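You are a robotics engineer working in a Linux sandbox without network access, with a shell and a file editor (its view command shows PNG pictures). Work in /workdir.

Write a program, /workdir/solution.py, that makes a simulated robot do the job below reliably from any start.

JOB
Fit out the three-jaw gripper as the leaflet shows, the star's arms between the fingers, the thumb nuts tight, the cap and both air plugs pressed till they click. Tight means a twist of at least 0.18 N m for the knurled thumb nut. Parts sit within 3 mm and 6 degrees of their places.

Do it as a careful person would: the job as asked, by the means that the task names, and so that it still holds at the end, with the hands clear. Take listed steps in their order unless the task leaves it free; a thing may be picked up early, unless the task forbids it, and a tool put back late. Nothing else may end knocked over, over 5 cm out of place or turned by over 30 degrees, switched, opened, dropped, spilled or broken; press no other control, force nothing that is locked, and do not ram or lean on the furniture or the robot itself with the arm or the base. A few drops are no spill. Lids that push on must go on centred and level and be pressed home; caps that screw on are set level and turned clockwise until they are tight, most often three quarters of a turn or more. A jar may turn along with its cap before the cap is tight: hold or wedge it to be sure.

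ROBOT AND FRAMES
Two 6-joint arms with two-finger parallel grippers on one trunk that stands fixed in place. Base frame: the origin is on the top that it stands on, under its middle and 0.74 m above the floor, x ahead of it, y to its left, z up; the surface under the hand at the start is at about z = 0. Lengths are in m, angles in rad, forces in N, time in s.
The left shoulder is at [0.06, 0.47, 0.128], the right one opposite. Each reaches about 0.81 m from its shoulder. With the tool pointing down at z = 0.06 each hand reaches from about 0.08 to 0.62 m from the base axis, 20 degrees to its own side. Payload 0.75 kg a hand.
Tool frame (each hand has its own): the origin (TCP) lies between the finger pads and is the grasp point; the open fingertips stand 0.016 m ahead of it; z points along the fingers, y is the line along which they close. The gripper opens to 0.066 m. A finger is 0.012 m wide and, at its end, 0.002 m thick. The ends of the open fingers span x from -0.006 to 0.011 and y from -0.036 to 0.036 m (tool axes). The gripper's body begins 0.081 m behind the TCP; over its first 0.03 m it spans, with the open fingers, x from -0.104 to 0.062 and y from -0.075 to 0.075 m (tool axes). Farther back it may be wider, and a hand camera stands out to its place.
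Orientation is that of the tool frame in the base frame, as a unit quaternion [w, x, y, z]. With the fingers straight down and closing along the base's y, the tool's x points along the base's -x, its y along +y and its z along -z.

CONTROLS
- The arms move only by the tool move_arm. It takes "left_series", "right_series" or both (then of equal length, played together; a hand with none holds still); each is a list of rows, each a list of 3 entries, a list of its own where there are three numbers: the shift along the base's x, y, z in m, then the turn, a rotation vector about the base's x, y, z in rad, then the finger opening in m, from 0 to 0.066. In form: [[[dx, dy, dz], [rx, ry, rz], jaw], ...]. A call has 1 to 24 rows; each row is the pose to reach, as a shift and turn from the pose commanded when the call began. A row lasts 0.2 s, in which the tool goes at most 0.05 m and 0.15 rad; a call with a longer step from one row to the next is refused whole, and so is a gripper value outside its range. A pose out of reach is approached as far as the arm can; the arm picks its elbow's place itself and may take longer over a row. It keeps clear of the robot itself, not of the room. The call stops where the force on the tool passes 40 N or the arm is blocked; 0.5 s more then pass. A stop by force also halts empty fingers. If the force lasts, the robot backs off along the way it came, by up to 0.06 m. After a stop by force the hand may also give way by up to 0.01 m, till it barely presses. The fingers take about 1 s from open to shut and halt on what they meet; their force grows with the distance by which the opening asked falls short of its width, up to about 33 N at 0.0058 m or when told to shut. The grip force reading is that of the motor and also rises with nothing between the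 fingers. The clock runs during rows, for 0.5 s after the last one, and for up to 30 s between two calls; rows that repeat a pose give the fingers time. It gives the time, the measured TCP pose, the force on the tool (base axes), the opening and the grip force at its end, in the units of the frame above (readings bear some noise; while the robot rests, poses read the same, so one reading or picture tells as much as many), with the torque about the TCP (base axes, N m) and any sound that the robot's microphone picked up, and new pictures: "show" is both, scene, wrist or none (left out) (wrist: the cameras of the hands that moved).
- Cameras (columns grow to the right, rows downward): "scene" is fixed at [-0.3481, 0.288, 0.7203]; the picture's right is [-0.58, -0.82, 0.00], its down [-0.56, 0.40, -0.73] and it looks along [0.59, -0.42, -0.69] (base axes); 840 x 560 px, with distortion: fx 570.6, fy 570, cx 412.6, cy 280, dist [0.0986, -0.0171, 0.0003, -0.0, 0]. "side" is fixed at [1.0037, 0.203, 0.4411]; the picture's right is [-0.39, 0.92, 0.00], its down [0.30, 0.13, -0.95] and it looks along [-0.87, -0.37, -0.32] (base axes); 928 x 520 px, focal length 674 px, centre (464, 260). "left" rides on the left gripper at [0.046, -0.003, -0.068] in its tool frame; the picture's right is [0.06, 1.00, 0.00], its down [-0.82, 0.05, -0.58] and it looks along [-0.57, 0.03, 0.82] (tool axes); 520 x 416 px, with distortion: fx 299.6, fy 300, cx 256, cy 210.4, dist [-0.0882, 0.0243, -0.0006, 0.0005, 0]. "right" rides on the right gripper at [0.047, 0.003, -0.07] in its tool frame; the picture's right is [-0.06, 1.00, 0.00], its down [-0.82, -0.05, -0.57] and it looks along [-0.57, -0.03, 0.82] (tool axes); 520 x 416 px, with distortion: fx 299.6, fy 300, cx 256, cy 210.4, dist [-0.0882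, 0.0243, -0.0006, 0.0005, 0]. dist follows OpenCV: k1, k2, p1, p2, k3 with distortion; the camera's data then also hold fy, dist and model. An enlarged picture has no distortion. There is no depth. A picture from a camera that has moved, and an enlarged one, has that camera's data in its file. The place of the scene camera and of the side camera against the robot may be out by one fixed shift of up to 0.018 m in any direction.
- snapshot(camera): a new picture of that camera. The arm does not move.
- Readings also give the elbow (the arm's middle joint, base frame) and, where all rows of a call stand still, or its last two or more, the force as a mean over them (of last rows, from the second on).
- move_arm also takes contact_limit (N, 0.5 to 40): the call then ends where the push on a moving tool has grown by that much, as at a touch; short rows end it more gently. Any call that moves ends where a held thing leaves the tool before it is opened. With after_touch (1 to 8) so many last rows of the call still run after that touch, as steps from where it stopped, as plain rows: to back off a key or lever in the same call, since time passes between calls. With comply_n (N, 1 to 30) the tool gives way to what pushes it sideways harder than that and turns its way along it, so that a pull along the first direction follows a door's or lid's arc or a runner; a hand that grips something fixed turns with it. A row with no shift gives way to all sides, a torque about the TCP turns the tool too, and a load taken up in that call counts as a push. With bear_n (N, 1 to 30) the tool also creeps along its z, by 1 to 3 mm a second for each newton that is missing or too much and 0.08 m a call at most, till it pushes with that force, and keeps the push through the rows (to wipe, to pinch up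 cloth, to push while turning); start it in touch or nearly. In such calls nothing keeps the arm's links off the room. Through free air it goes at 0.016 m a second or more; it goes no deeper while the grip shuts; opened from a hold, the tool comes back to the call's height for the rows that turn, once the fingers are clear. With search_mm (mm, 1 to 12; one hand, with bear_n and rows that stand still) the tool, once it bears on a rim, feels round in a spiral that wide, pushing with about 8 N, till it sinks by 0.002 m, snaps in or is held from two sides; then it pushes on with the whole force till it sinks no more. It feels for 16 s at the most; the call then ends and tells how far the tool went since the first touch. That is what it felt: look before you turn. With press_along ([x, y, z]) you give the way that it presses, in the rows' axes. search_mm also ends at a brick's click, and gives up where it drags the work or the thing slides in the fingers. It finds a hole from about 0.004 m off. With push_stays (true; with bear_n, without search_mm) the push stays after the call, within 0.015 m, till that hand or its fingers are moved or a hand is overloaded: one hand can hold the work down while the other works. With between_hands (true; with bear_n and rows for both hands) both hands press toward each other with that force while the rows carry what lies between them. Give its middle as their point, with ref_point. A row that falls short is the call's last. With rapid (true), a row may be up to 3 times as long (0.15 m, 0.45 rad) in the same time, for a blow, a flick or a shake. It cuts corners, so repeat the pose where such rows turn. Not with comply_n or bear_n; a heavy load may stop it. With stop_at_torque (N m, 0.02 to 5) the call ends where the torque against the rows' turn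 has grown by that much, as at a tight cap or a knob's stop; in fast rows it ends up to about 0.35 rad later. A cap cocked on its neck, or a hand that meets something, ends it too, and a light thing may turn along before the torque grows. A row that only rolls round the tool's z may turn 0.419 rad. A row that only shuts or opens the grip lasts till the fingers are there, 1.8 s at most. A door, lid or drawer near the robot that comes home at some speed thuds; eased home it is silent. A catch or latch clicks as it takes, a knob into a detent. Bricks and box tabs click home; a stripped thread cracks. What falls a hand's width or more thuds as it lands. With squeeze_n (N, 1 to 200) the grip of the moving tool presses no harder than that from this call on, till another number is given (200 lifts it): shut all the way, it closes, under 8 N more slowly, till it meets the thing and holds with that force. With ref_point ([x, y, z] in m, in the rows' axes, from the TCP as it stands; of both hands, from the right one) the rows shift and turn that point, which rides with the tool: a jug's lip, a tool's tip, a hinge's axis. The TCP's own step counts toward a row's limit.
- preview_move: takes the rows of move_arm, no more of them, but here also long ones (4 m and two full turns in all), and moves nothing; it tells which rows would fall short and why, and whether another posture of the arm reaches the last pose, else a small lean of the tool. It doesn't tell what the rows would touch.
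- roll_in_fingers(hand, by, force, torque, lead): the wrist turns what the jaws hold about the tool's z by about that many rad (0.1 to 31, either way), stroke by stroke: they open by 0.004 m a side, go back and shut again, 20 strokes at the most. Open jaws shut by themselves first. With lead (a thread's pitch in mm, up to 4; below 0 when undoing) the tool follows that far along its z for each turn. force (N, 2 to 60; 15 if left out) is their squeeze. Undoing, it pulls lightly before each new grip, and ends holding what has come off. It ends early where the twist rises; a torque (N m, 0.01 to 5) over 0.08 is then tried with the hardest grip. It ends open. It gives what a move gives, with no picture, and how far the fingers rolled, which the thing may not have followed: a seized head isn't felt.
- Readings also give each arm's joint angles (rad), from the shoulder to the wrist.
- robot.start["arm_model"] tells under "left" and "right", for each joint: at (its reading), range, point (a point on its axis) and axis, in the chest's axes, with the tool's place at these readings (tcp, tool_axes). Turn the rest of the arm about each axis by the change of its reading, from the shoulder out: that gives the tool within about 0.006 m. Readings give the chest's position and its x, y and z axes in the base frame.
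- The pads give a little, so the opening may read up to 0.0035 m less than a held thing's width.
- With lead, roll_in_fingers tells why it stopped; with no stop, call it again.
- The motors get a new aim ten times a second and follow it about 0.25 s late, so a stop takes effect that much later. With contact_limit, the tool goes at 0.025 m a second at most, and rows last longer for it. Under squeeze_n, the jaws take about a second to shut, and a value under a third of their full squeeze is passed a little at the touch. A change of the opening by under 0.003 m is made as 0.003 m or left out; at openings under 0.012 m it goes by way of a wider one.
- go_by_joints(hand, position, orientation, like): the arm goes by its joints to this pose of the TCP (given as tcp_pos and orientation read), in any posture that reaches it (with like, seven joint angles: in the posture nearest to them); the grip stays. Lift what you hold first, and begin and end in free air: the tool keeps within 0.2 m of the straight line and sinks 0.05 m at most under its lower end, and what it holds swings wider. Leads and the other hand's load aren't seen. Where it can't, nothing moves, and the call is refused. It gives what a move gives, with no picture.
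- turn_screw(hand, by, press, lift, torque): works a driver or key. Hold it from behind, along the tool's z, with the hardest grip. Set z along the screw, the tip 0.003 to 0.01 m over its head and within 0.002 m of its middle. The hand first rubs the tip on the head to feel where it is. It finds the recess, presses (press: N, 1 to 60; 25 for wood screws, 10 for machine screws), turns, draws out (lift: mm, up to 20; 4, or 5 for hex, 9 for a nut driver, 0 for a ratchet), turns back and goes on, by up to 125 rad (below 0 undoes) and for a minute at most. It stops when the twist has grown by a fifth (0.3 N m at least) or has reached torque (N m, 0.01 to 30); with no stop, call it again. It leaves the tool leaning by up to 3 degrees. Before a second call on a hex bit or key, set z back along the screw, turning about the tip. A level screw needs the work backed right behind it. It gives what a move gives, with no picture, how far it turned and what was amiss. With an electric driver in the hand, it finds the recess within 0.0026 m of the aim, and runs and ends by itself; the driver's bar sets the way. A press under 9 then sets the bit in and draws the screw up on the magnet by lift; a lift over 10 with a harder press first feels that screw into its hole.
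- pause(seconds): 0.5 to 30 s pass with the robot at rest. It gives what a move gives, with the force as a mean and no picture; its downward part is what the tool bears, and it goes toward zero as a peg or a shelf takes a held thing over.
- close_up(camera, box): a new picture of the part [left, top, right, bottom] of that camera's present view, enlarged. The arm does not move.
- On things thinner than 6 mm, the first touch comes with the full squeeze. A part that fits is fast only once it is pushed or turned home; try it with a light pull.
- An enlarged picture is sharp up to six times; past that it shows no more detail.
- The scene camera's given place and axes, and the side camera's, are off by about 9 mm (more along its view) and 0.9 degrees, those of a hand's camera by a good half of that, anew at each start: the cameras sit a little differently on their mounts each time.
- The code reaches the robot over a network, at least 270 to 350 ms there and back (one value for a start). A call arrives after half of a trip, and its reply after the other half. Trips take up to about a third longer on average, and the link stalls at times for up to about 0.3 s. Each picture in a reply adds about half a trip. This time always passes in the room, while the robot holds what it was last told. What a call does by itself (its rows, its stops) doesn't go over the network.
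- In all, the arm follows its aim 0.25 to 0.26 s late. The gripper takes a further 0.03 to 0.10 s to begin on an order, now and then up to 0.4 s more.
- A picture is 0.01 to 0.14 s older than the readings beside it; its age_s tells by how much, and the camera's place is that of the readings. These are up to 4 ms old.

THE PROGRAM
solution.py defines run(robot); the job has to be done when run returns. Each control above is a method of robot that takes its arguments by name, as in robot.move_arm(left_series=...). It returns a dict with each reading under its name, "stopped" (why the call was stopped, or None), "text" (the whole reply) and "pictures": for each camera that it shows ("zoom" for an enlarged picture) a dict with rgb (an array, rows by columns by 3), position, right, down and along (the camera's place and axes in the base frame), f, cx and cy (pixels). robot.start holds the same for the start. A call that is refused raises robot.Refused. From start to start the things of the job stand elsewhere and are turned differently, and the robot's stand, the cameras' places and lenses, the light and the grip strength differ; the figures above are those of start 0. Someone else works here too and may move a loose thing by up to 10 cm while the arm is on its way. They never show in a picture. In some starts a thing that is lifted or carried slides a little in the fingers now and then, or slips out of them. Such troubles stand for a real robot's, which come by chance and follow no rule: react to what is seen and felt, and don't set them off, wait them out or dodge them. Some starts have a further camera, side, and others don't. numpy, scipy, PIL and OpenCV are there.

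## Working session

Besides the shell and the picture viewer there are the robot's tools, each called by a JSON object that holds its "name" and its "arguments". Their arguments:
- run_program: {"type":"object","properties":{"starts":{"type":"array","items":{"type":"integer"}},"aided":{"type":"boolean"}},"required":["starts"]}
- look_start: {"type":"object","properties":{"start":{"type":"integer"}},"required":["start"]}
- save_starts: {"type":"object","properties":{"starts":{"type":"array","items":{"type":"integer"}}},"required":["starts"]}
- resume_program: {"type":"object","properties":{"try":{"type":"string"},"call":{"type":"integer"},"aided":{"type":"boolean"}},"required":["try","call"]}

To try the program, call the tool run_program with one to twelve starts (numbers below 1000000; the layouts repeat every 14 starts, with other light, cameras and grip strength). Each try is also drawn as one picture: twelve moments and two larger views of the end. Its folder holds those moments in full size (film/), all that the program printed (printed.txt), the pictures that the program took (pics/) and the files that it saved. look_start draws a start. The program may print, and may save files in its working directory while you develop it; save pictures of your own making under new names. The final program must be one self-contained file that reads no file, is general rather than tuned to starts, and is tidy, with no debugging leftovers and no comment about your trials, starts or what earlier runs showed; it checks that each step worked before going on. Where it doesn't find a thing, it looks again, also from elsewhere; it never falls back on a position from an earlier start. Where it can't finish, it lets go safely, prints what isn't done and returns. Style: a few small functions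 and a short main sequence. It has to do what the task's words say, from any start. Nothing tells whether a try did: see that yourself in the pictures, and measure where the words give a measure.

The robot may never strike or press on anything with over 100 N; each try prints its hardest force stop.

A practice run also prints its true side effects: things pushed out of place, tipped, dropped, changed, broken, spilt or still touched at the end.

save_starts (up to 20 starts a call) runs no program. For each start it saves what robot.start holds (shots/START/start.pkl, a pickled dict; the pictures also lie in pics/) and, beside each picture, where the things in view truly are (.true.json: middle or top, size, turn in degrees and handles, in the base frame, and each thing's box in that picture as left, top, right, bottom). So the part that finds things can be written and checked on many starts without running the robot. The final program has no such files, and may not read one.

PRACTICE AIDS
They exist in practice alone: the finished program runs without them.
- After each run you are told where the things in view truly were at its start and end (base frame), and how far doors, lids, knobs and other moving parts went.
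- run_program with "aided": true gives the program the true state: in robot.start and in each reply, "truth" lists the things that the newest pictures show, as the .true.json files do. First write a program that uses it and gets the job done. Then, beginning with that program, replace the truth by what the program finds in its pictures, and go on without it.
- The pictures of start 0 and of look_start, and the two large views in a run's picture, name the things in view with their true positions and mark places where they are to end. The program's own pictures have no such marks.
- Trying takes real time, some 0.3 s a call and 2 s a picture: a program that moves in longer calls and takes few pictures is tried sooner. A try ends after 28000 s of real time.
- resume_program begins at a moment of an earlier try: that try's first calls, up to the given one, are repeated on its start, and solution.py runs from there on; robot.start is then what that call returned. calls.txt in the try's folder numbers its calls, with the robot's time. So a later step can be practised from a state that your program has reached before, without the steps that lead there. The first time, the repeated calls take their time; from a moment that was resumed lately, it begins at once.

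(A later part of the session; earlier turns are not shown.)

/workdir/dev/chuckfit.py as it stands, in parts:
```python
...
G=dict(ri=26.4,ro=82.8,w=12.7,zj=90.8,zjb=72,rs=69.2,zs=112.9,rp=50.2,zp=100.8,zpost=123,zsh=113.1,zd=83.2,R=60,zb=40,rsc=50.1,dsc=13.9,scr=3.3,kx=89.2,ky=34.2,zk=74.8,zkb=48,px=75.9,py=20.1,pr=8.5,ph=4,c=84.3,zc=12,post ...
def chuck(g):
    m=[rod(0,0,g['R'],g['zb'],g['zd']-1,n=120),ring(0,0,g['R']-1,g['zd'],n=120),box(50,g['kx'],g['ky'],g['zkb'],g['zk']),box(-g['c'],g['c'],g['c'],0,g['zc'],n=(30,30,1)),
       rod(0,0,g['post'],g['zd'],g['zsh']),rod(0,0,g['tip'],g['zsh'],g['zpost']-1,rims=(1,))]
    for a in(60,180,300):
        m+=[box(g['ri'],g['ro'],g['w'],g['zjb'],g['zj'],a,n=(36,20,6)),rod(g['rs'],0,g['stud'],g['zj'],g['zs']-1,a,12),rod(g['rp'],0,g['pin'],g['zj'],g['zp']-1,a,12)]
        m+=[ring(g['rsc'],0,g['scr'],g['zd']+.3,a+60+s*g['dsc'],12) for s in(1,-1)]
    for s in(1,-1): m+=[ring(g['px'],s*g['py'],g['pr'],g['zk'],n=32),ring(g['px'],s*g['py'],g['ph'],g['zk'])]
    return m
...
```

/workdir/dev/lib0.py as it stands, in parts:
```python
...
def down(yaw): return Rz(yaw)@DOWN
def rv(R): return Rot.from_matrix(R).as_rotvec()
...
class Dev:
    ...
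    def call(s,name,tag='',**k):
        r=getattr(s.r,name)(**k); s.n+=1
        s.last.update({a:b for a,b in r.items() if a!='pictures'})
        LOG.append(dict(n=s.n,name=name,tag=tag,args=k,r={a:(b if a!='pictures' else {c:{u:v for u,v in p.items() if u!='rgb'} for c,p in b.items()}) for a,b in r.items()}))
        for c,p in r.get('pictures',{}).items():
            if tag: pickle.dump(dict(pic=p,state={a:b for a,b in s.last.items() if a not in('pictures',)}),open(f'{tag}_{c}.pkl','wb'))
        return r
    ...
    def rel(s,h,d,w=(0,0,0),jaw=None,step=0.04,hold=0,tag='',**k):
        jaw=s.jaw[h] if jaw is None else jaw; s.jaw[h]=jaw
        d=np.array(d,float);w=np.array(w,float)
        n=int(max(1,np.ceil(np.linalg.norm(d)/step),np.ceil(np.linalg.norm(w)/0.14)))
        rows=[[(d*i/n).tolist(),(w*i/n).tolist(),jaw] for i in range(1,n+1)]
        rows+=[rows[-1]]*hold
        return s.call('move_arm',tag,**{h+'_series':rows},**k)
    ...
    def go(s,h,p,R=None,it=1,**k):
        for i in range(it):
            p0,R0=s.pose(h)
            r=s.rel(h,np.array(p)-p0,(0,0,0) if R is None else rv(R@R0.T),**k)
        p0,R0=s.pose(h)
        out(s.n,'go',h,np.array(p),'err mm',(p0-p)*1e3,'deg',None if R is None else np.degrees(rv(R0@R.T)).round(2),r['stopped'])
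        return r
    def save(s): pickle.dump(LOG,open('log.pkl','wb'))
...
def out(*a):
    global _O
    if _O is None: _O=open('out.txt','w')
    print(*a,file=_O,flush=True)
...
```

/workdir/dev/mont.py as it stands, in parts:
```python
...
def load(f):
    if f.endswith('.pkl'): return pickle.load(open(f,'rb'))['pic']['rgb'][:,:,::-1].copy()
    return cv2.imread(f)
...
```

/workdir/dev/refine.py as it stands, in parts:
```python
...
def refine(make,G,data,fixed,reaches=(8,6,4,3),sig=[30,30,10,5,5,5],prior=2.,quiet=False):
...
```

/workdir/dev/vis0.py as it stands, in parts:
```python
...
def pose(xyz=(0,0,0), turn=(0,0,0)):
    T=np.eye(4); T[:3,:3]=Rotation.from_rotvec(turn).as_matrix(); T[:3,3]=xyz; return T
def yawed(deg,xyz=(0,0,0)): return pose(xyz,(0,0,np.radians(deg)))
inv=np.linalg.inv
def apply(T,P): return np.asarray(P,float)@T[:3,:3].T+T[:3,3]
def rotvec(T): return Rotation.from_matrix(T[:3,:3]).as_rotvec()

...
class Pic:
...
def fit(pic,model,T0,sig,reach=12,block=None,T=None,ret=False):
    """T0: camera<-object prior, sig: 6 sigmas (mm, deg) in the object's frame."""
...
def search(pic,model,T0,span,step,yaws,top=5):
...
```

View /workdir/tmp/a.png

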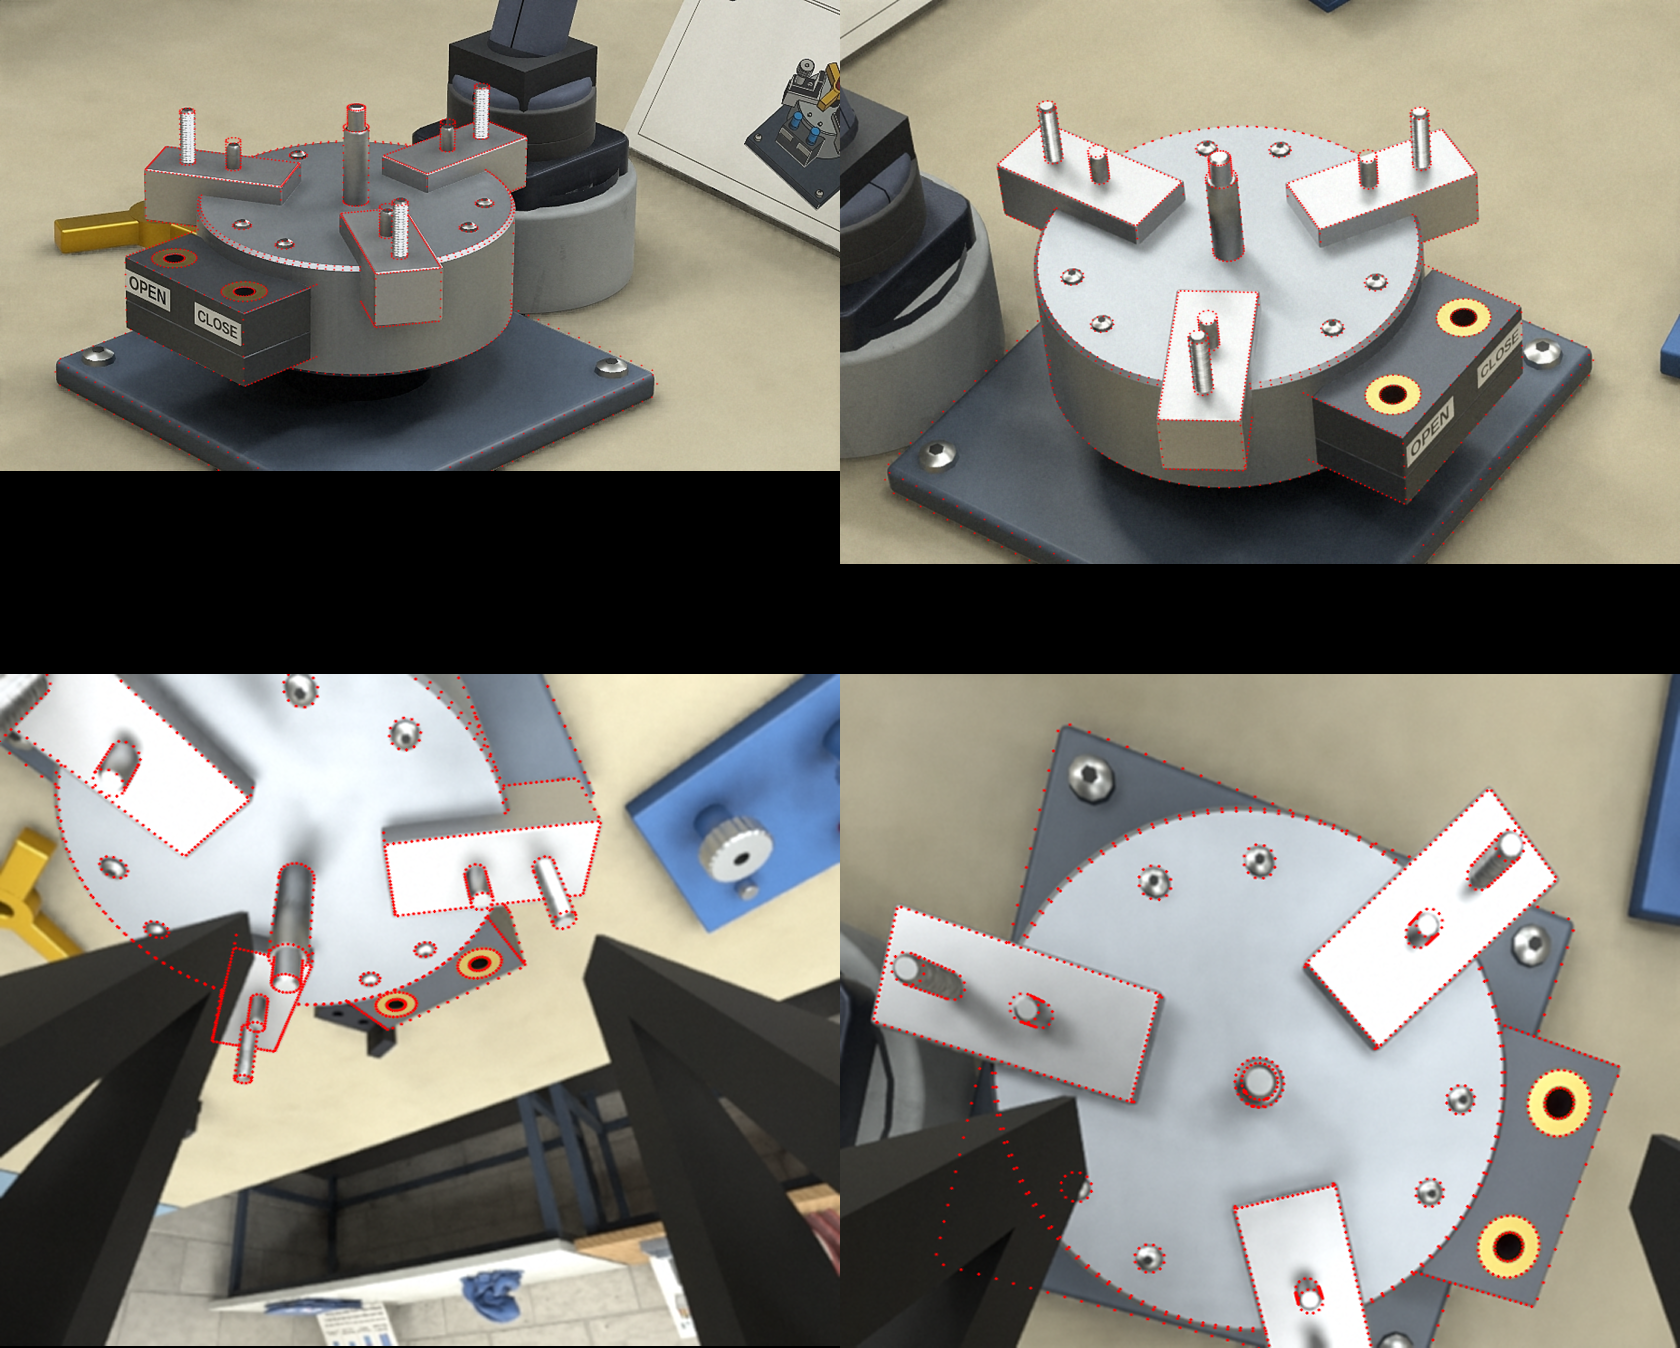

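```bash
cd /workdir; cat > dev/t2.py <<'E'
import sys; sys.path.insert(0,'dev')
from chuckfit import *
from scipy.optimize import least_squares
res=pickle.load(open('tmp/chuckposes2.pkl','rb'))
def quatT(st,h):
    q=st[h+'_orientation']; T=np.eye(4); T[:3,:3]=Rotation.from_quat(q[1:]+q[:1]).as_matrix(); T[:3,3]=np.array(st[h+'_tcp_pos'])*1e3; return T
def twist(p,a,th): return pose(p)@pose((0,0,0),np.array(a)*th)@pose(-np.array(p))
def frames(am,q):
    T=np.eye(4); out=[]
    for j in range(7):
        p=np.array(am['point'][j])*1e3+[0,0,128]; a=np.array(am['axis'][j])
        if j!=2: out.append((apply(T,p),T[:3,:3]@a))
        T=T@twist(p,a,q[j]-am['at'][j])
    return out
for h in('left','right'):
    D=[]
    for f,T,_ in res:
        if h not in f: continue
        d=pickle.load(open(f,'rb')); st=d['state']; T=T.copy(); T[:3,3]*=0.993
        D.append((Pic(d['pic']).T,quatT(st,h),frames(st['arm_model'][h],st[h+'_joint angles']),T))
    def mk(mode):
        def r(x):
            C=pose(x[:3],x[3:6]); X=pose(x[6:9],x[9:12]); o=[]
            for Tc,Tt,fr,T in D:
                E=np.eye(4)
                if mode in('joint','jointsag'):
                    for j,(p,a) in enumerate(fr):
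                        th=x[12+j]
                        if mode=='jointsag': th=th+x[18+j]*np.cross((Tt@[0,0,-120,1])[:3]-p,[0,0,-1])@a/500
                        E=E@twist(p,a,th)
                if mode=='tcp': E=pose(Tt[:3,3])@pose((0,0,0),x[12:15])@pose(-Tt[:3,3])
                e=inv(C)@E@Tc@X@T
                o+=[apply(e,(0,0,100))-(0,0,100),np.degrees(rotvec(e))]
            return np.r_[np.concatenate(o),x[6:9]/50,x[9:12]*10,x[12:]*1,(x[3:5]*1e3 if mode!='base' else []),((x[2]+0)*.1 if mode!='base' else [])]
        return r
    for mode,n in(('base',12),('tcp',15),('joint',18),('jointsag',24)):
        s=least_squares(mk(mode),np.r_[130,31,np.zeros(n-2)],x_scale='jac'); e=s.fun[:6*len(D)].reshape(-1,6)
        print(h,mode,'rms',e.std(0),'C',s.x[:3],np.degrees(s.x[3:6]),'X',s.x[6:9],np.degrees(s.x[9:12]),'|',np.degrees(s.x[12:]))
    print(e)
E
python3 dev/t2.py
```

```text
left base rms [2.99 2.29 3.35 1.1  1.85 1.84] C [112.32  29.23   6.63] [-0.47  3.18  5.69] X [-15.43   4.84  -0.05] [ 0.85  4.76 -0.65] | []
left tcp rms [2.01 1.82 2.11 0.3  0.78 0.98] C [126.3   37.19  -0.52] [ 0.02 -0.01  4.31] X [-3.07 -1.27  3.55] [-0.51  1.21 -3.45] | [ 4.37 -5.72 -1.74]
left joint rms [0.28 0.12 0.27 0.2  0.08 0.09] C [142.22  47.26   1.06] [ 0.   -0.    2.37] X [-1.56 -0.15  2.36] [-0.08  0.02 -0.42] | [ 0.   -0.19  0.5  -6.02  1.56 -0.27]
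left jointsag rms [0.26 0.12 0.15 0.21 0.09 0.09] C [142.68  45.45   0.07] [ 0.   -0.    2.36] X [-1.51  0.01  2.33] [-0.09  0.03 -0.48] | [ 0.    1.05  1.24 -6.03  1.52 -0.34 -0.   -1.05 -1.8  -0.73  1.75  0.22]
[[-0.23  0.09 -0.2   0.06 -0.04  0.04]
 [-0.4   0.04 -0.03  0.14 -0.21 -0.02]
 [ 0.43  0.01 -0.06 -0.04 -0.06 -0.1 ]
 [ 0.45  0.17  0.21 -0.22 -0.1  -0.18]
 [ 0.06 -0.11 -0.01 -0.14 -0.06  0.11]
 [ 0.1  -0.06 -0.   -0.26 -0.09  0.04]
 [-0.13 -0.06 -0.33  0.11 -0.12 -0.08]
 [-0.05 -0.04  0.14 -0.21 -0.1   0.11]
 [ 0.14  0.15  0.11 -0.01  0.16  0.05]
 [-0.12 -0.25  0.14  0.31 -0.07  0.05]
 [-0.25  0.06  0.03  0.43 -0.15 -0.04]]
right base rms [1.47 1.3  2.04 0.64 0.7  0.75] C [134.32  55.49  -7.58] [ 1.2  -2.46  4.62] X [ 1.71 -2.16 11.07] [ 0.46  2.35 -3.35] | []
right tcp rms [0.95 0.53 1.33 0.42 0.44 0.74] C [125.03  49.01  -2.27] [-0.02 -0.01  0.86] X [ 4.17 -4.92  5.03] [-1.65  0.82 -1.39] | [-3.01  3.38 -1.31]
right joint rms [0.11 0.12 0.14 0.13 0.05 0.06] C [116.11  42.29   3.32] [-0.   -0.    0.97] X [ 5.18 -0.7   4.55] [-0.57  0.08 -0.12] | [-0.   -0.35 -0.1   2.72  2.79  0.36]
right jointsag rms [0.1  0.11 0.12 0.13 0.06 0.07] C [115.94  42.2    1.61] [-0.   -0.    0.95] X [ 5.24 -1.68  6.11] [-0.54  0.07 -0.15] | [-0.   -0.39  0.39  2.74  2.67  0.39  0.   -0.09 -0.53  3.85  1.76 -0.  ]
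[[ 0.11 -0.03  0.15  0.06  0.05  0.04]
 [ 0.   -0.07  0.11 -0.12  0.05  0.06]
 [-0.18 -0.2  -0.21 -0.05 -0.06  0.09]
 [-0.04  0.13 -0.   -0.04 -0.02  0.03]
 [-0.12  0.19  0.08 -0.02 -0.05 -0.01]
 [ 0.11 -0.1  -0.1   0.09 -0.03 -0.  ]
 [-0.07  0.   -0.1   0.08 -0.12 -0.05]
 [-0.04 -0.03  0.08 -0.02  0.08 -0.09]
 [ 0.18 -0.01 -0.14  0.1  -0.06 -0.16]
 [-0.03 -0.01  0.03  0.11 -0.06  0.01]
 [ 0.07  0.12  0.11 -0.37  0.03  0.06]]
```

```bash
cd /workdir
cat > dev/t3.py <<'E'
import sys; sys.path.insert(0,'dev')
from chuckfit import *
G.update({'ri': 26.7, 'ro': 82.6, 'w': 12.35, 'zj': 90.0, 'zjb': 68.32, 'rs': 69, 'zs': 112.94, 'rp': 50, 'zp': 101.5, 'zpost': 123.05, 'zsh': 113.78, 'zd': 82.37, 'R': 61.5, 'zb': 37.57, 'rsc': 50, 'dsc': 14.0, 'scr': 3.61, 'kx': 89, 'ky': 34, 'zk': 74.8, 'zkb': 44.58, 'px': 76, 'py': 20, 'pr': 8.6, 'ph': 3.96, 'c': 85, 'zc': 9.94})
m=chuck(G)
for i in range(14):
    d=pickle.load(open(f'shots/{i}/start.pkl','rb')); o=[]
    for c in('scene','side'):
        p=Pic(d['pictures'][c]); T0=inv(p.T)@yawed(0,(140,0,0))
        T,sc=max((fit(p,m,T,[30,30,5,.5,.5,5],reach=6) for T in search(p,m,T0,90,3,range(-60,61,6),4)),key=lambda r:r[1])
        W=p.T@T; o.append((sc,W))
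    sc,W=max(o,key=lambda r:r[0])
    studs=[apply(W@yawed(a),(69,0,100))[:2] for a in(60,180,300)]
    print(i,*[f'{s:.2f} {w[:2,3].round()} {np.degrees(rotvec(w)[2]):.0f}|' for s,w in o],'B-pole %.0f'%np.hypot(*studs[1]),'L',[int(np.hypot(*(s-[60,470]))) for s in studs],'R',[int(np.hypot(*(s-[60,-470]))) for s in studs])
E
python3 dev/t3.py
cat > dev/e3.py <<'E'
def run(robot):
    d=Dev(robot); rng=np.random.default_rng(0)
    for h,P,yaw in(('left',[0.14,0.03,0.17],-1.3),('right',[0.17,0.05,0.16],1.3)):
        d.go(h,P,down(yaw),it=2)
        sh=np.array([0.06,0.47 if h=='left' else -0.47,0]); rad=np.array(P)-sh; rad[2]=0; rad/=np.linalg.norm(rad); tan=np.cross([0,0,1],rad)
        B=np.array([rad,tan,[0,0,1]]); cmd=np.zeros(3)
        def rep(t):
            p,R=d.pose(h); out(h,t,'cmd',(B@cmd*1e3).round(1),'meas-cmd',(B@(p-P-cmd)*1e3).round(1),np.degrees(B@rv(R@down(yaw).T)).round(1),(B@d.last[h+'_contact_force']).round(1))
        for mode,rowsf in(('fast',[(1,1),(0,0.5),(0,0)]),('slow',[(1,1),(.5,.8),(0,.6),(0,.4),(0,.2),(0,0)])):
            for k in range(7):
                new=B.T@np.r_[rng.uniform(-1.5,1.5,2),0]*1e-3; dd=new-cmd
                rows=[[(dd+a*tan*0.005+b*np.array([0,0,0.02])).tolist(),[0,0,0],0.066] for a,b in rowsf]
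                d.call('move_arm',**{h+'_series':rows}); cmd=new; rep(mode)
                if k==6:
                    for t in(1,3): d.call('pause',seconds=t); rep('pause')
        for k in range(8):
            d.rel(h,[0,0,-0.003]); cmd=cmd+[0,0,-0.003]; rep('down')
        d.rel(h,[0,0,0.06]); d.go(h,[0.3,0.35 if h=='left' else -0.35,0.25],down(0))
    d.save()
E
cat dev/lib0.py dev/e3.py > solution.py
```

```text
0 0.57 [177. -28.] -44| 0.51 [153. -27.] -46| B-pole 130 L [512, 453, 572] R [496, 496, 389]
1 0.53 [155. -32.] -45| 0.44 [137. -31.] -46| B-pole 109 L [510, 454, 572] R [484, 490, 380]
2 0.65 [153. -21.] -0| 0.62 [127. -15.] 0| B-pole 85 L [449, 490, 564] R [524, 450, 409]
3 0.46 [137.  -7.] -1| 0.61 [118. -13.] 0| B-pole 52 L [433, 484, 550] R [524, 456, 408]
4 0.59 [131.  36.] 0| 0.53 [126.  31.] -0| B-pole 71 L [389, 435, 506] R [574, 504, 457]
5 0.63 [179.  45.] -0| 0.52 [174.  24.] -0| B-pole 119 L [396, 428, 509] R [594, 517, 479]
6 0.61 [143. -17.] 0| 0.54 [143. -14.] -0| B-pole 77 L [443, 487, 559] R [526, 452, 410]
7 0.45 [116.   6.] -1| 0.45 [120. -27.] 0| B-pole 58 L [446, 496, 563] R [512, 443, 395]
8 0.57 [128.  -9.] -0| 0.50 [141. -42.] 0| B-pole 61 L [432, 479, 549] R [530, 460, 413]
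9 0.66 [145.  -7.] -0| 0.51 [135. -13.] 0| B-pole 77 L [434, 477, 550] R [535, 463, 419]
10 0.44 [126. -70.] -1| 0.64 [148. -57.] 0| B-pole 98 L [483, 528, 600] R [487, 412, 372]
11 0.60 [146.  11.] -1| 0.49 [118.  -1.] -0| B-pole 78 L [418, 458, 533] R [553, 481, 436]
12 0.68 [151.  45.] -0| 0.53 [132.  45.] -0| B-pole 95 L [387, 425, 501] R [587, 515, 471]
13 0.64 [113.  -7.] 0| 0.54 [139. -26.] 1| B-pole 45 L [425, 477, 543] R [530, 463, 413]
```

{"name": "run_program", "arguments": {"starts": [4]}}

```text
start 4: the program ran to its end; ended at 102 s after 60 calls; force stops 0; side effects: none; picture: runs/005_start4/film.png
truly, at the start (base frame, m): green spring middle [0.327, 0.326, 0.013], turned -147.0 degrees; pusher star middle [0.101, -0.13, 0.006], turned 66.0 degrees; gripper finger middle [0.278, -0.057, 0.015], turned -160.0 degrees; gripper finger middle [0.221, -0.121, 0.015], turned 54.0 degrees; gripper finger middle [0.273, -0.265, 0.015], turned -169.0 degrees; red cap middle [0.306, 0.23, 0.019], turned -170.0 degrees; knurled thumb nut middle [0.261, 0.166, 0.027], turned -170.0 degrees; knurled thumb nut middle [0.251, 0.22, 0.027], turned -170.0 degrees; knurled thumb nut middle [0.242, 0.275, 0.027], turned -170.0 degrees; blue air plug middle [0.018, 0.261, 0.027], turned 166.0 degrees; blue air plug middle [0.03, 0.309, 0.027], turned 166.0 degrees; parts board middle [0.279, 0.225, 0.01], turned 100.0 degrees; plug holder middle [0.024, 0.285, 0.013], turned 76.0 degrees
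truly, at the end (base frame, m): green spring middle [0.327, 0.326, 0.013], turned -147.0 degrees; pusher star middle [0.101, -0.13, 0.006], turned 66.0 degrees; gripper finger middle [0.278, -0.057, 0.015], turned -160.0 degrees; gripper finger middle [0.221, -0.121, 0.015], turned 54.0 degrees; gripper finger middle [0.273, -0.265, 0.015], turned -169.0 degrees; red cap middle [0.306, 0.23, 0.019], turned -170.0 degrees; knurled thumb nut middle [0.261, 0.166, 0.027], turned -170.0 degrees; knurled thumb nut middle [0.251, 0.22, 0.027], turned -170.0 degrees; knurled thumb nut middle [0.242, 0.275, 0.027], turned -170.0 degrees; blue air plug middle [0.018, 0.261, 0.027], turned 166.0 degrees; blue air plug middle [0.03, 0.309, 0.027], turned 166.0 degrees; parts board middle [0.279, 0.225, 0.01], turned 100.0 degrees; plug holder middle [0.024, 0.285, 0.013], turned 76.0 degrees
```

```bash
cd /workdir; grep -v go runs/005*/out.txt | tr -s ' '
```

```text
left fast cmd [ 0.4 -0.7 0. ] meas-cmd [ 3.8 -2.3 4.2] [ 0.1 -0.8 -0.4] [2.5 0.6 4.1]
left fast cmd [-1.4 -1.5 0. ] meas-cmd [ 4.6 -1.8 2.9] [-0. -0.5 -0.4] [3.7 0.6 3.6]
left fast cmd [0.9 1.2 0. ] meas-cmd [ 4.1 -2.2 6.1] [ 0. -0.9 -0.4] [1.6 0.6 4.7]
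left fast cmd [0.3 0.7 0. ] meas-cmd [ 3.9 -0.2 4.5] [ 0.1 -0.6 -0.4] [ 3.9 -0.1 3.8]
left fast cmd [0.1 1.3 0. ] meas-cmd [ 3.3 -0.6 2.5] [ 0.1 -0.3 -0.4] [4.9 1.2 4.1]
left fast cmd [ 0.9 -1.5 0. ] meas-cmd [2.3 0.2 2.4] [ 0.1 -0.3 -0.4] [4.6 0.4 4.4]
left fast cmd [ 1.1 -1.4 0. ] meas-cmd [ 2.9 -0.3 3.8] [ 0.1 -0.6 -0.4] [3.4 1. 3.7]
left pause cmd [ 1.1 -1.4 0. ] meas-cmd [ 2.9 -0.4 3. ] [ 0.1 -0.5 -0.4] [3.1 1.2 5.1]
left pause cmd [ 1.1 -1.4 0. ] meas-cmd [ 2.3 -0.5 2. ] [ 0.1 -0.3 -0.4] [1.7 0.2 3. ]
left slow cmd [ 0.7 -1. 0. ] meas-cmd [4. 0.6 4.3] [ 0.1 -0.6 -0.4] [3.1 1.4 3.5]
left slow cmd [1.1 0.1 0. ] meas-cmd [ 4.1 -0.3 3.8] [ 0. -0.7 -0.6] [ 2.9 -0. 5.2]
left slow cmd [-0.6 -0.2 0. ] meas-cmd [3.6 0.3 0.1] [-0. -0.2 -0.6] [6. 0.4 4.7]
left slow cmd [-1.4 -1.1 0. ] meas-cmd [ 3.3 0.6 -2. ] [ 0. 0.2 -0.6] [8. 0.6 3.9]
left slow cmd [0.5 0.4 0. ] meas-cmd [2.8 0.4 0.9] [-0. -0.2 -0.6] [6.1 1.2 4.3]
left slow cmd [ 0.3 -0.3 0. ] meas-cmd [ 3.1 -0.4 0.9] [-0. -0.3 -0.6] [6.4 1. 4.3]
left slow cmd [1.5 1.4 0. ] meas-cmd [3.7 0.4 4.1] [ 0. -0.7 -0.4] [2.6 1. 4. ]
left pause cmd [1.5 1.4 0. ] meas-cmd [ 3.5 -0.2 3.4] [ 0.1 -0.6 -0.6] [2.5 0.6 3.3]
left pause cmd [1.5 1.4 0. ] meas-cmd [ 3.1 -0. 2.4] [-0. -0.5 -0.6] [ 1.9 -0.1 3.4]
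left down cmd [ 1.5 1.4 -3. ] meas-cmd [ 3.4 -0.1 3.6] [ 0.1 -0.6 -0.6] [ 3.7 -0.2 4.2]
left down cmd [ 1.5 1.4 -6. ] meas-cmd [ 3.1 -0.1 3.7] [ 0.1 -0.6 -0.6] [4.4 0.9 5. ]
left down cmd [ 1.5 1.4 -9. ] meas-cmd [ 3.5 -0.2 3.4] [ 0.1 -0.7 -0.6] [3.4 1.4 5.4]
left down cmd [ 1.5 1.4 -12. ] meas-cmd [ 2.5 -0.2 2.6] [-0. -0.5 -0.6] [4.4 0.6 3.1]
left down cmd [ 1.5 1.4 -15. ] meas-cmd [ 3. -0.5 5.2] [-0. -0.6 -0.4] [1.5 0.2 3.8]
left down cmd [ 1.5 1.4 -18. ] meas-cmd [ 3.4 -0.5 5.7] [-0. -0.8 -0.4] [3. 0.9 5.1]
left down cmd [ 1.5 1.4 -21. ] meas-cmd [ 3.3 -0.6 6.3] [-0. -0.8 -0.6] [2.6 0.4 5. ]
left down cmd [ 1.5 1.4 -24. ] meas-cmd [ 3.2 -0.6 6.2] [ 0. -0.9 -0.6] [ 2.9 -0.3 4.7]
right fast cmd [0.6 0.5 0. ] meas-cmd [ 2.7 3.5 -3.8] [0. 0.6 0.2] [11.5 0.2 3.7]
right fast cmd [ 0.6 -0.3 0. ] meas-cmd [ 3.6 3.2 -1.2] [-0. 0.3 0.2] [10.5 0.1 4.4]
right fast cmd [-1.1 0.7 0. ] meas-cmd [ 4. 2.7 -7.6] [-0.1 1. 0.2] [15. 1.2 4.1]
right fast cmd [ 0.1 -0.6 0. ] meas-cmd [ 3.9 4. -2.1] [0. 0.6 0.2] [12.1 0.5 4.8]
right fast cmd [-0. 1.2 0. ] meas-cmd [ 4.8 3.5 -0.2] [-0. 0.3 0.2] [9.9 0.1 4.1]
right fast cmd [ 1.3 -0.4 0. ] meas-cmd [ 3.8 4.4 -7.1] [0. 1.1 0.2] [15.4 1.1 4.1]
right fast cmd [ 0.2 -0.5 0. ] meas-cmd [ 4.1 4. -11.7] [-0. 1.4 0.2] [17.9 0.7 5.1]
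right pause cmd [ 0.2 -0.5 0. ] meas-cmd [ 3.9 3.9 -12.2] [-0. 1.4 0.2] [16.5 0.2 3.6]
right pause cmd [ 0.2 -0.5 0. ] meas-cmd [ 3.6 3.6 -11.9] [-0. 1.4 0.2] [12.7 0.2 3.1]
right slow cmd [ 0.3 -0.5 0. ] meas-cmd [ 4.9 2.4 -5.3] [-0.1 0.8 0.2] [14.4 0.3 4.9]
right slow cmd [-0.3 1.2 0. ] meas-cmd [ 3.1 3.5 -16. ] [0. 1.8 0.2] [20.8 -0.2 4.5]
right slow cmd [-0.8 0.4 0. ] meas-cmd [ 3.7 3.8 -15.1] [-0. 1.7 0.2] [21.1 -0. 4.4]
right slow cmd [-1.2 1. 0. ] meas-cmd [ 4.4 4.2 -12.3] [-0. 1.5 0.2] [18.3 -0.1 4.1]
right slow cmd [ 0.9 -0.8 0. ] meas-cmd [ 3.5 4. -7.6] [-0.1 1. 0.2] [14.2 0. 4.4]
right slow cmd [ 1.1 -1.3 0. ] meas-cmd [ 4.5 3.6 -2.7] [0.1 0.4 0.2] [11.4 1.2 5.3]
right slow cmd [-0.5 -1. 0. ] meas-cmd [ 4.4 4. -10.9] [-0. 1.2 0.2] [17.2 0.3 4.5]
right pause cmd [-0.5 -1. 0. ] meas-cmd [ 4.2 3.9 -11. ] [-0.1 1.3 0.2] [14.8 0.4 4. ]
right pause cmd [-0.5 -1. 0. ] meas-cmd [ 3.9 3.6 -11. ] [-0.1 1.3 0.2] [13.9 0.4 2.7]
right down cmd [-0.5 -1. -3. ] meas-cmd [ 4.5 3.6 -10.1] [-0. 1.2 0.2] [16.1 0.7 5. ]
right down cmd [-0.5 -1. -6. ] meas-cmd [ 3.7 3.6 -13.5] [-0. 1.5 0.2] [18. 0.8 4.3]
right down cmd [-0.5 -1. -9. ] meas-cmd [ 3.1 3.5 -15.5] [0. 1.8 0.2] [20.4 0.6 3.5]
right down cmd [ -0.5 -1. -12. ] meas-cmd [ 3.2 3.5 -14.5] [-0. 1.7 0.2] [19.5 0.2 3. ]
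right down cmd [ -0.5 -1. -15. ] meas-cmd [ 2.4 3.3 -14.8] [0. 1.6 0.2] [20.1 0.9 3. ]
right down cmd [ -0.5 -1. -18. ] meas-cmd [ 2.7 3.2 -13.9] [-0. 1.5 0.2] [18.6 0.5 4.2]
right down cmd [ -0.5 -1. -21. ] meas-cmd [ 2.9 3. -11.5] [-0. 1.2 0.2] [19.6 0.4 4.8]
right down cmd [ -0.5 -1. -24. ] meas-cmd [ 3.2 3.1 -10.4] [-0.1 1. 0.1] [20.6 0.2 5.5]
```

```bash
cd /workdir; cat > dev/kin.py <<'E'
exec(open('/workdir/dev/vis0.py').read())
import pickle
np.set_printoptions(precision=2,suppress=True,linewidth=220)
def quatT(st,h):
    q=list(st[h+'_orientation']); T=np.eye(4); T[:3,:3]=Rotation.from_quat(q[1:]+q[:1]).as_matrix(); T[:3,3]=np.array(st[h+'_tcp_pos'])*1e3; return T
def twist(p,a,th): return pose(p)@pose((0,0,0),np.array(a)*th)@pose(-np.array(p))
JS=[0,1,3,4,5,6]
def fk(am,q):
    T=np.eye(4); fr=[]
    for j,qq in zip(JS,q):
        p=np.array(am['point'][j])*1e3+[0,0,128]; a=np.array(am['axis'][j])
        fr.append((apply(T,p),T[:3,:3]@a)); T=T@twist(p,a,qq-am['at'][j])
    M=np.eye(4); U,_,V=np.linalg.svd(np.array(am['tool_axes']).T); M[:3,:3]=U@V; M[:3,3]=np.array(am['tcp'])*1e3+[0,0,128]
    T=T@M
    return T,np.array([np.r_[np.cross(a,T[:3,3]-p),a] for p,a in fr]).T
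def ik(am,T,q):
    q=np.array(q,float)
    for _ in range(15):
        M,J=fk(am,q); q+=np.linalg.solve(J,np.r_[T[:3,3]-M[:3,3],rotvec(T@inv(M))])
    return q
E
cat > dev/t4.py <<'E'
exec(open('dev/kin.py').read())
import sys
run,h,a,b=sys.argv[1],sys.argv[2],int(sys.argv[3]),int(sys.argv[4])
st=pickle.load(open('shots/4/start.pkl','rb')); am=st['arm_model'][h]
C=quatT(st,h)
for L in pickle.load(open(run+'/log.pkl','rb')):
    r=L['r']
    if h+'_series' in L['args']:
        row=L['args'][h+'_series'][-1]; C=C.copy(); C[:3,3]+=np.array(row[0])*1e3; C[:3,:3]=pose(turn=row[1])[:3,:3]@C[:3,:3]
    if h+'_tcp_pos' not in r or not a<=L['n']<=b: continue
    qr=np.array(r[h+'_joint angles'])[JS]; T,J=fk(am,qr); M=quatT(r,h); qc=ik(am,C,qr); qm=ik(am,M,qr)
    tau=J.T@np.r_[np.array(r[h+'_contact_force'])/1e3,r[h+'_wrist_torque']]
    print(L['n'],L['name'][:4],r['time'],'fkerr',(T[:3,3]-M[:3,3]).round(1),'lead mrad',((qc-qr)*1e3).round(0),'tau',tau)
E
python3 dev/t4.py runs/005_start4 right 31 58 | tr -s ' '; python3 dev/t4.py runs/003_start4 left 32 52 | tr -s ' '
```

```text
31 move 54.3 fkerr [-0.1 -0.1 -0. ] lead mrad [ 2. 15. -49. 2. 26. -4.] tau [-0.3 2.58 4.45 -0.12 3.07 0.03]
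32 move 55.3 fkerr [-0.5 0. 0.6] lead mrad [ -1. 9. -34. 1. 19. -5.] tau [-0.19 2.95 4.94 -0.03 3.52 0.01]
33 move 56.7 fkerr [-0.2 0.1 -0.3] lead mrad [ -5. -8. -21. 1. 12. -6.] tau [ 0.03 -1.46 -2.77 -0. -2.09 0.02]
34 move 58.1 fkerr [ 0.3 0. -0.3] lead mrad [ -3. -11. -7. 1. 5. -6.] tau [-0.04 -1.8 -2.74 0.01 -1.86 0.05]
35 move 59.5 fkerr [ 0.2 -0.2 -0.1] lead mrad [ -2. -21. -10. 1. 6. -4.] tau [ 0.57 -1.61 -3.48 0.26 -2.76 0.04]
36 move 60.9 fkerr [ 0.2 -0.3 -0.2] lead mrad [ -5. -16. -1. 1. -1. -6.] tau [ 0.23 -1.98 -3.11 0.1 -2.17 0. ]
37 move 62.2 fkerr [0.5 0.1 0.1] lead mrad [ -3. -18. 11. 1. -5. -5.] tau [-0.05 -1.64 -2.53 0.01 -1.73 0.04]
38 move 63.6 fkerr [-0.2 0.3 -0. ] lead mrad [ -6. -22. -6. 1. 4. -8.] tau [ 0.52 -1.57 -3.44 0.16 -2.81 0.01]
39 move 65.0 fkerr [ 0.3 -0.2 -0.5] lead mrad [ -5. -29. -10. 1. 6. -6.] tau [ 0.34 -2.18 -4.28 0.13 -3.36 -0.01]
40 paus 66.8 fkerr [ 0.2 -0.3 -0.1] lead mrad [ -5. -27. -14. 1. 8. -6.] tau [ 0.07 -1.39 -3.6 0.01 -3.07 0. ]
41 paus 70.6 fkerr [-0. 0. 0.1] lead mrad [ -5. -25. -16. 1. 10. -6.] tau [ 0.07 -1.22 -2.85 0.03 -2.34 0.02]
42 move 72.6 fkerr [-0.6 0.1 -0.2] lead mrad [ -4. -26. 8. 1. -3. -4.] tau [ 0.05 -2.01 -3.5 0.06 -2.61 0.06]
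43 move 74.6 fkerr [-0.6 -0. 0.4] lead mrad [ -5. -28. -23. 1. 13. -6.] tau [-0.23 -1.83 -4.63 -0.05 -3.89 0.01]
44 move 76.6 fkerr [ 0. -0.1 0.3] lead mrad [ -5. -30. -17. 1. 10. -6.] tau [-0.15 -1.8 -4.68 -0.03 -3.99 0.04]
45 move 78.6 fkerr [-0.1 -0.2 -0.4] lead mrad [ -6. -33. -5. 1. 3. -6.] tau [-0.2 -1.61 -4.05 -0.04 -3.4 0.04]
46 move 80.6 fkerr [ 0.2 0.3 -0.4] lead mrad [ -5. -20. -13. 1. 9. -6.] tau [-0.07 -1.76 -3.35 0.01 -2.56 0.05]
47 move 82.6 fkerr [-0.2 0.3 -0.6] lead mrad [ -5. -18. -0. 1. 3. -5.] tau [ 0.59 -2.3 -3.15 0.2 -2.05 0.02]
48 move 84.6 fkerr [-0.1 0. -0.4] lead mrad [ -6. -28. -8. 1. 7. -7.] tau [ 0.08 -1.8 -3.93 0.02 -3.16 0.01]
49 paus 86.4 fkerr [-0.2 0.4 -0.6] lead mrad [ -6. -28. -9. 1. 9. -7.] tau [ 0.14 -1.6 -3.41 0.05 -2.7 0.02]
50 paus 90.2 fkerr [ 0. 0.1 -0.7] lead mrad [ -5. -26. -13. 1. 10. -7.] tau [ 0.16 -0.95 -2.91 0.09 -2.56 0.01]
51 move 91.2 fkerr [-0. -0.3 -0.7] lead mrad [ -5. -29. -5. 1. 5. -7.] tau [ 0.34 -2.09 -3.91 0.14 -2.9 0.02]
52 move 92.1 fkerr [-0. -0.1 0.3] lead mrad [ -5. -29. -13. 1. 9. -7.] tau [ 0.38 -1.82 -4.17 0.17 -3.32 0.03]
53 move 93.1 fkerr [-0.1 -0. 0.1] lead mrad [ -5. -29. -20. 1. 13. -7.] tau [ 0.25 -1.48 -4.49 0.11 -3.82 0.04]
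54 move 94.1 fkerr [-0.1 0.1 -0. ] lead mrad [ -5. -31. -14. 1. 8. -7.] tau [ 0.07 -1.22 -4.17 0.05 -3.59 0.01]
55 move 95.1 fkerr [-0.3 0. 0.2] lead mrad [ -5. -26. -24. 1. 14. -7.] tau [ 0.4 -1.29 -4.39 0.19 -3.72 0.01]
56 move 96.1 fkerr [-0.4 0.2 0.2] lead mrad [ -5. -27. -18. 1. 12. -7.] tau [ 0.19 -2.01 -4.55 0.09 -3.46 0.01]
57 move 97.1 fkerr [-0.6 0.1 0.3] lead mrad [ -5. -22. -20. 1. 15. -7.] tau [ 0.12 -2.33 -4.97 0.14 -3.67 0.03]
58 move 98.1 fkerr [-0.5 0. 0. ] lead mrad [ -5. -22. -17. 1. 14. -7.] tau [-0.04 -2.7 -5.35 0.12 -3.81 0.08]
32 move 30.6 fkerr [ 0.4 -0. -0. ] lead mrad [ -2. 3. -13. 1. 6. -7.] tau [-0.32 0.61 2.17 -0.2 1.29 0.01]
33 move 31.6 fkerr [ 0.3 0.1 -0.1] lead mrad [-3. -1. -7. 1. 4. -7.] tau [ 0.24 0.02 0.28 0.06 0.18 -0.01]
34 move 32.6 fkerr [0.4 0.1 0.3] lead mrad [-3. -4. -5. 1. 2. -7.] tau [ 0.05 -1.45 -2.77 -0.01 -1.24 0.01]
35 move 33.6 fkerr [0.4 0.2 0.2] lead mrad [-4. -8. -1. 1. 0. -8.] tau [-0.72 -1.06 -2.6 -0.35 -1.36 0.01]
36 move 34.7 fkerr [0.1 0.1 0.3] lead mrad [ -4. -11. -10. -2. 5. -6.] tau [ 0.17 -0.84 -3.02 0.04 -1.74 0.03]
37 move 35.6 fkerr [0.3 0. 0.4] lead mrad [ -1. -15. -10. -5. 6. -3.] tau [ 0.62 -0.83 -3.51 0.24 -2.13 0.01]
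38 move 36.6 fkerr [ 0.2 0.2 -0. ] lead mrad [ -1. -18. -6. -5. 4. -3.] tau [ 0.2 -1.15 -3.63 0.01 -2.14 0. ]
39 move 37.6 fkerr [ 0. 0.1 -0.2] lead mrad [ -1. -15. -14. -5. 6. -3.] tau [-0.15 -0.32 -2.02 -0.12 -1.29 0. ]
40 move 38.6 fkerr [0. 0. 0.6] lead mrad [ -0. -9. -19. -5. 8. -2.] tau [-0.17 0.96 0.05 -0.11 -0.38 0.02]
41 move 39.6 fkerr [-0.1 0.1 0.4] lead mrad [ 0. -6. -24. -5. 10. -2.] tau [ 0.15 1.37 2.33 -0.01 1.05 0. ]
42 move 40.6 fkerr [-0. 0.2 0.2] lead mrad [ 1. -2. -25. -5. 12. -1.] tau [-0.01 1.76 3.07 -0.06 1.32 -0. ]
43 move 41.6 fkerr [-0. 0.2 -0.1] lead mrad [ 1. 1. -23. -5. 13. -1.] tau [-0.1 1.36 3.27 -0.09 1.69 0.02]
44 move 42.6 fkerr [ 0.2 -0.1 0.2] lead mrad [ 2. 5. -23. -5. 13. -1.] tau [ 0.1 1.47 3.54 -0.03 1.85 -0.02]
45 move 43.6 fkerr [-0. 0.2 -0.1] lead mrad [ 2. 8. -20. -5. 10. -0.] tau [ 0.07 1.69 3.97 -0.05 2.09 -0.01]
46 move 44.6 fkerr [0.3 0.2 0.2] lead mrad [ 3. 12. -24. -5. 12. 0.] tau [ 0.18 1.55 4.15 0.04 2.35 -0.02]
47 move 45.6 fkerr [ 0.2 -0.2 0.4] lead mrad [ 3. 13. -25. -5. 14. 1.] tau [-0.53 0.67 3.78 -0.29 2.53 -0.05]
48 move 46.6 fkerr [0.3 0. 0.3] lead mrad [ 3. 15. -30. -5. 16. 1.] tau [-0.33 1.12 3.93 -0.22 2.46 -0.05]
49 move 47.6 fkerr [ 0.4 0. -0.5] lead mrad [ 2. 2. -11. -5. 10. -0.] tau [ 0.31 -1.31 -1.85 0.09 -0.74 -0.01]
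50 move 48.6 fkerr [ 0.3 0.3 -0.3] lead mrad [ 1. -8. -7. -5. 5. -1.] tau [-0.15 -1.46 -3.06 -0.15 -1.51 -0.06]
51 move 49.6 fkerr [ 0.3 0.3 -0.6] lead mrad [ 2. 2. -25. -5. 13. -0.] tau [ 0.13 1.41 3.58 0.04 2.03 -0.02]
52 move 50.6 fkerr [ 0.4 0. -0.2] lead mrad [ 2. -1. -18. -5. 11. -1.] tau [ 0.03 0.84 2.31 -0.04 1.33 -0. ]
```

```bash
cd /workdir
cat > dev/e4.py <<'E'
def run(robot):
    d=Dev(robot)
    for h,s in(('left',1),('right',-1)):
        d.go(h,[0.2,0.3*s,0.2],down(-0.9*s))
        for g in(0.066,0.04,0.02):
            d.rel(h,[0,0,0],jaw=g)
            d.call('snapshot',f'{h}{int(g*1e3)}',camera=h)
            d.call('close_up',f'{h}{int(g*1e3)}',camera=h,box=[120,90,400,314] if g>0.05 else [170,110,350,254])
        d.rel(h,[0,0,0],jaw=0.066)
    h='left'; P=np.array([0.2,0.05,0.19]); d.go(h,P,down(-1.3)); cmd=np.zeros(3)
    def rep(t):
        p,R=d.pose(h); out(t,((p-P-cmd)*1e3).round(1),d.last[h+'_joint angles'],d.last[h+'_contact_force'])
    for k in range(6): d.rel(h,[0,0,0]); rep('hold')
    for k in range(4): d.rel(h,[0,0,0],hold=10); rep('hold10')
    for k in range(4): d.call('pause',seconds=2); rep('pause')
    for k in range(8): v=np.array([0,0,-1e-4]); d.rel(h,v); cmd+=v; rep('tiny')
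    for k in range(8): v=np.array([0,0,-3e-3]); d.rel(h,v,hold=3); cmd+=v; rep('3mm+hold')
    d.save()
E
cat dev/lib0.py dev/e4.py > solution.py
```

```text
(no output)
```

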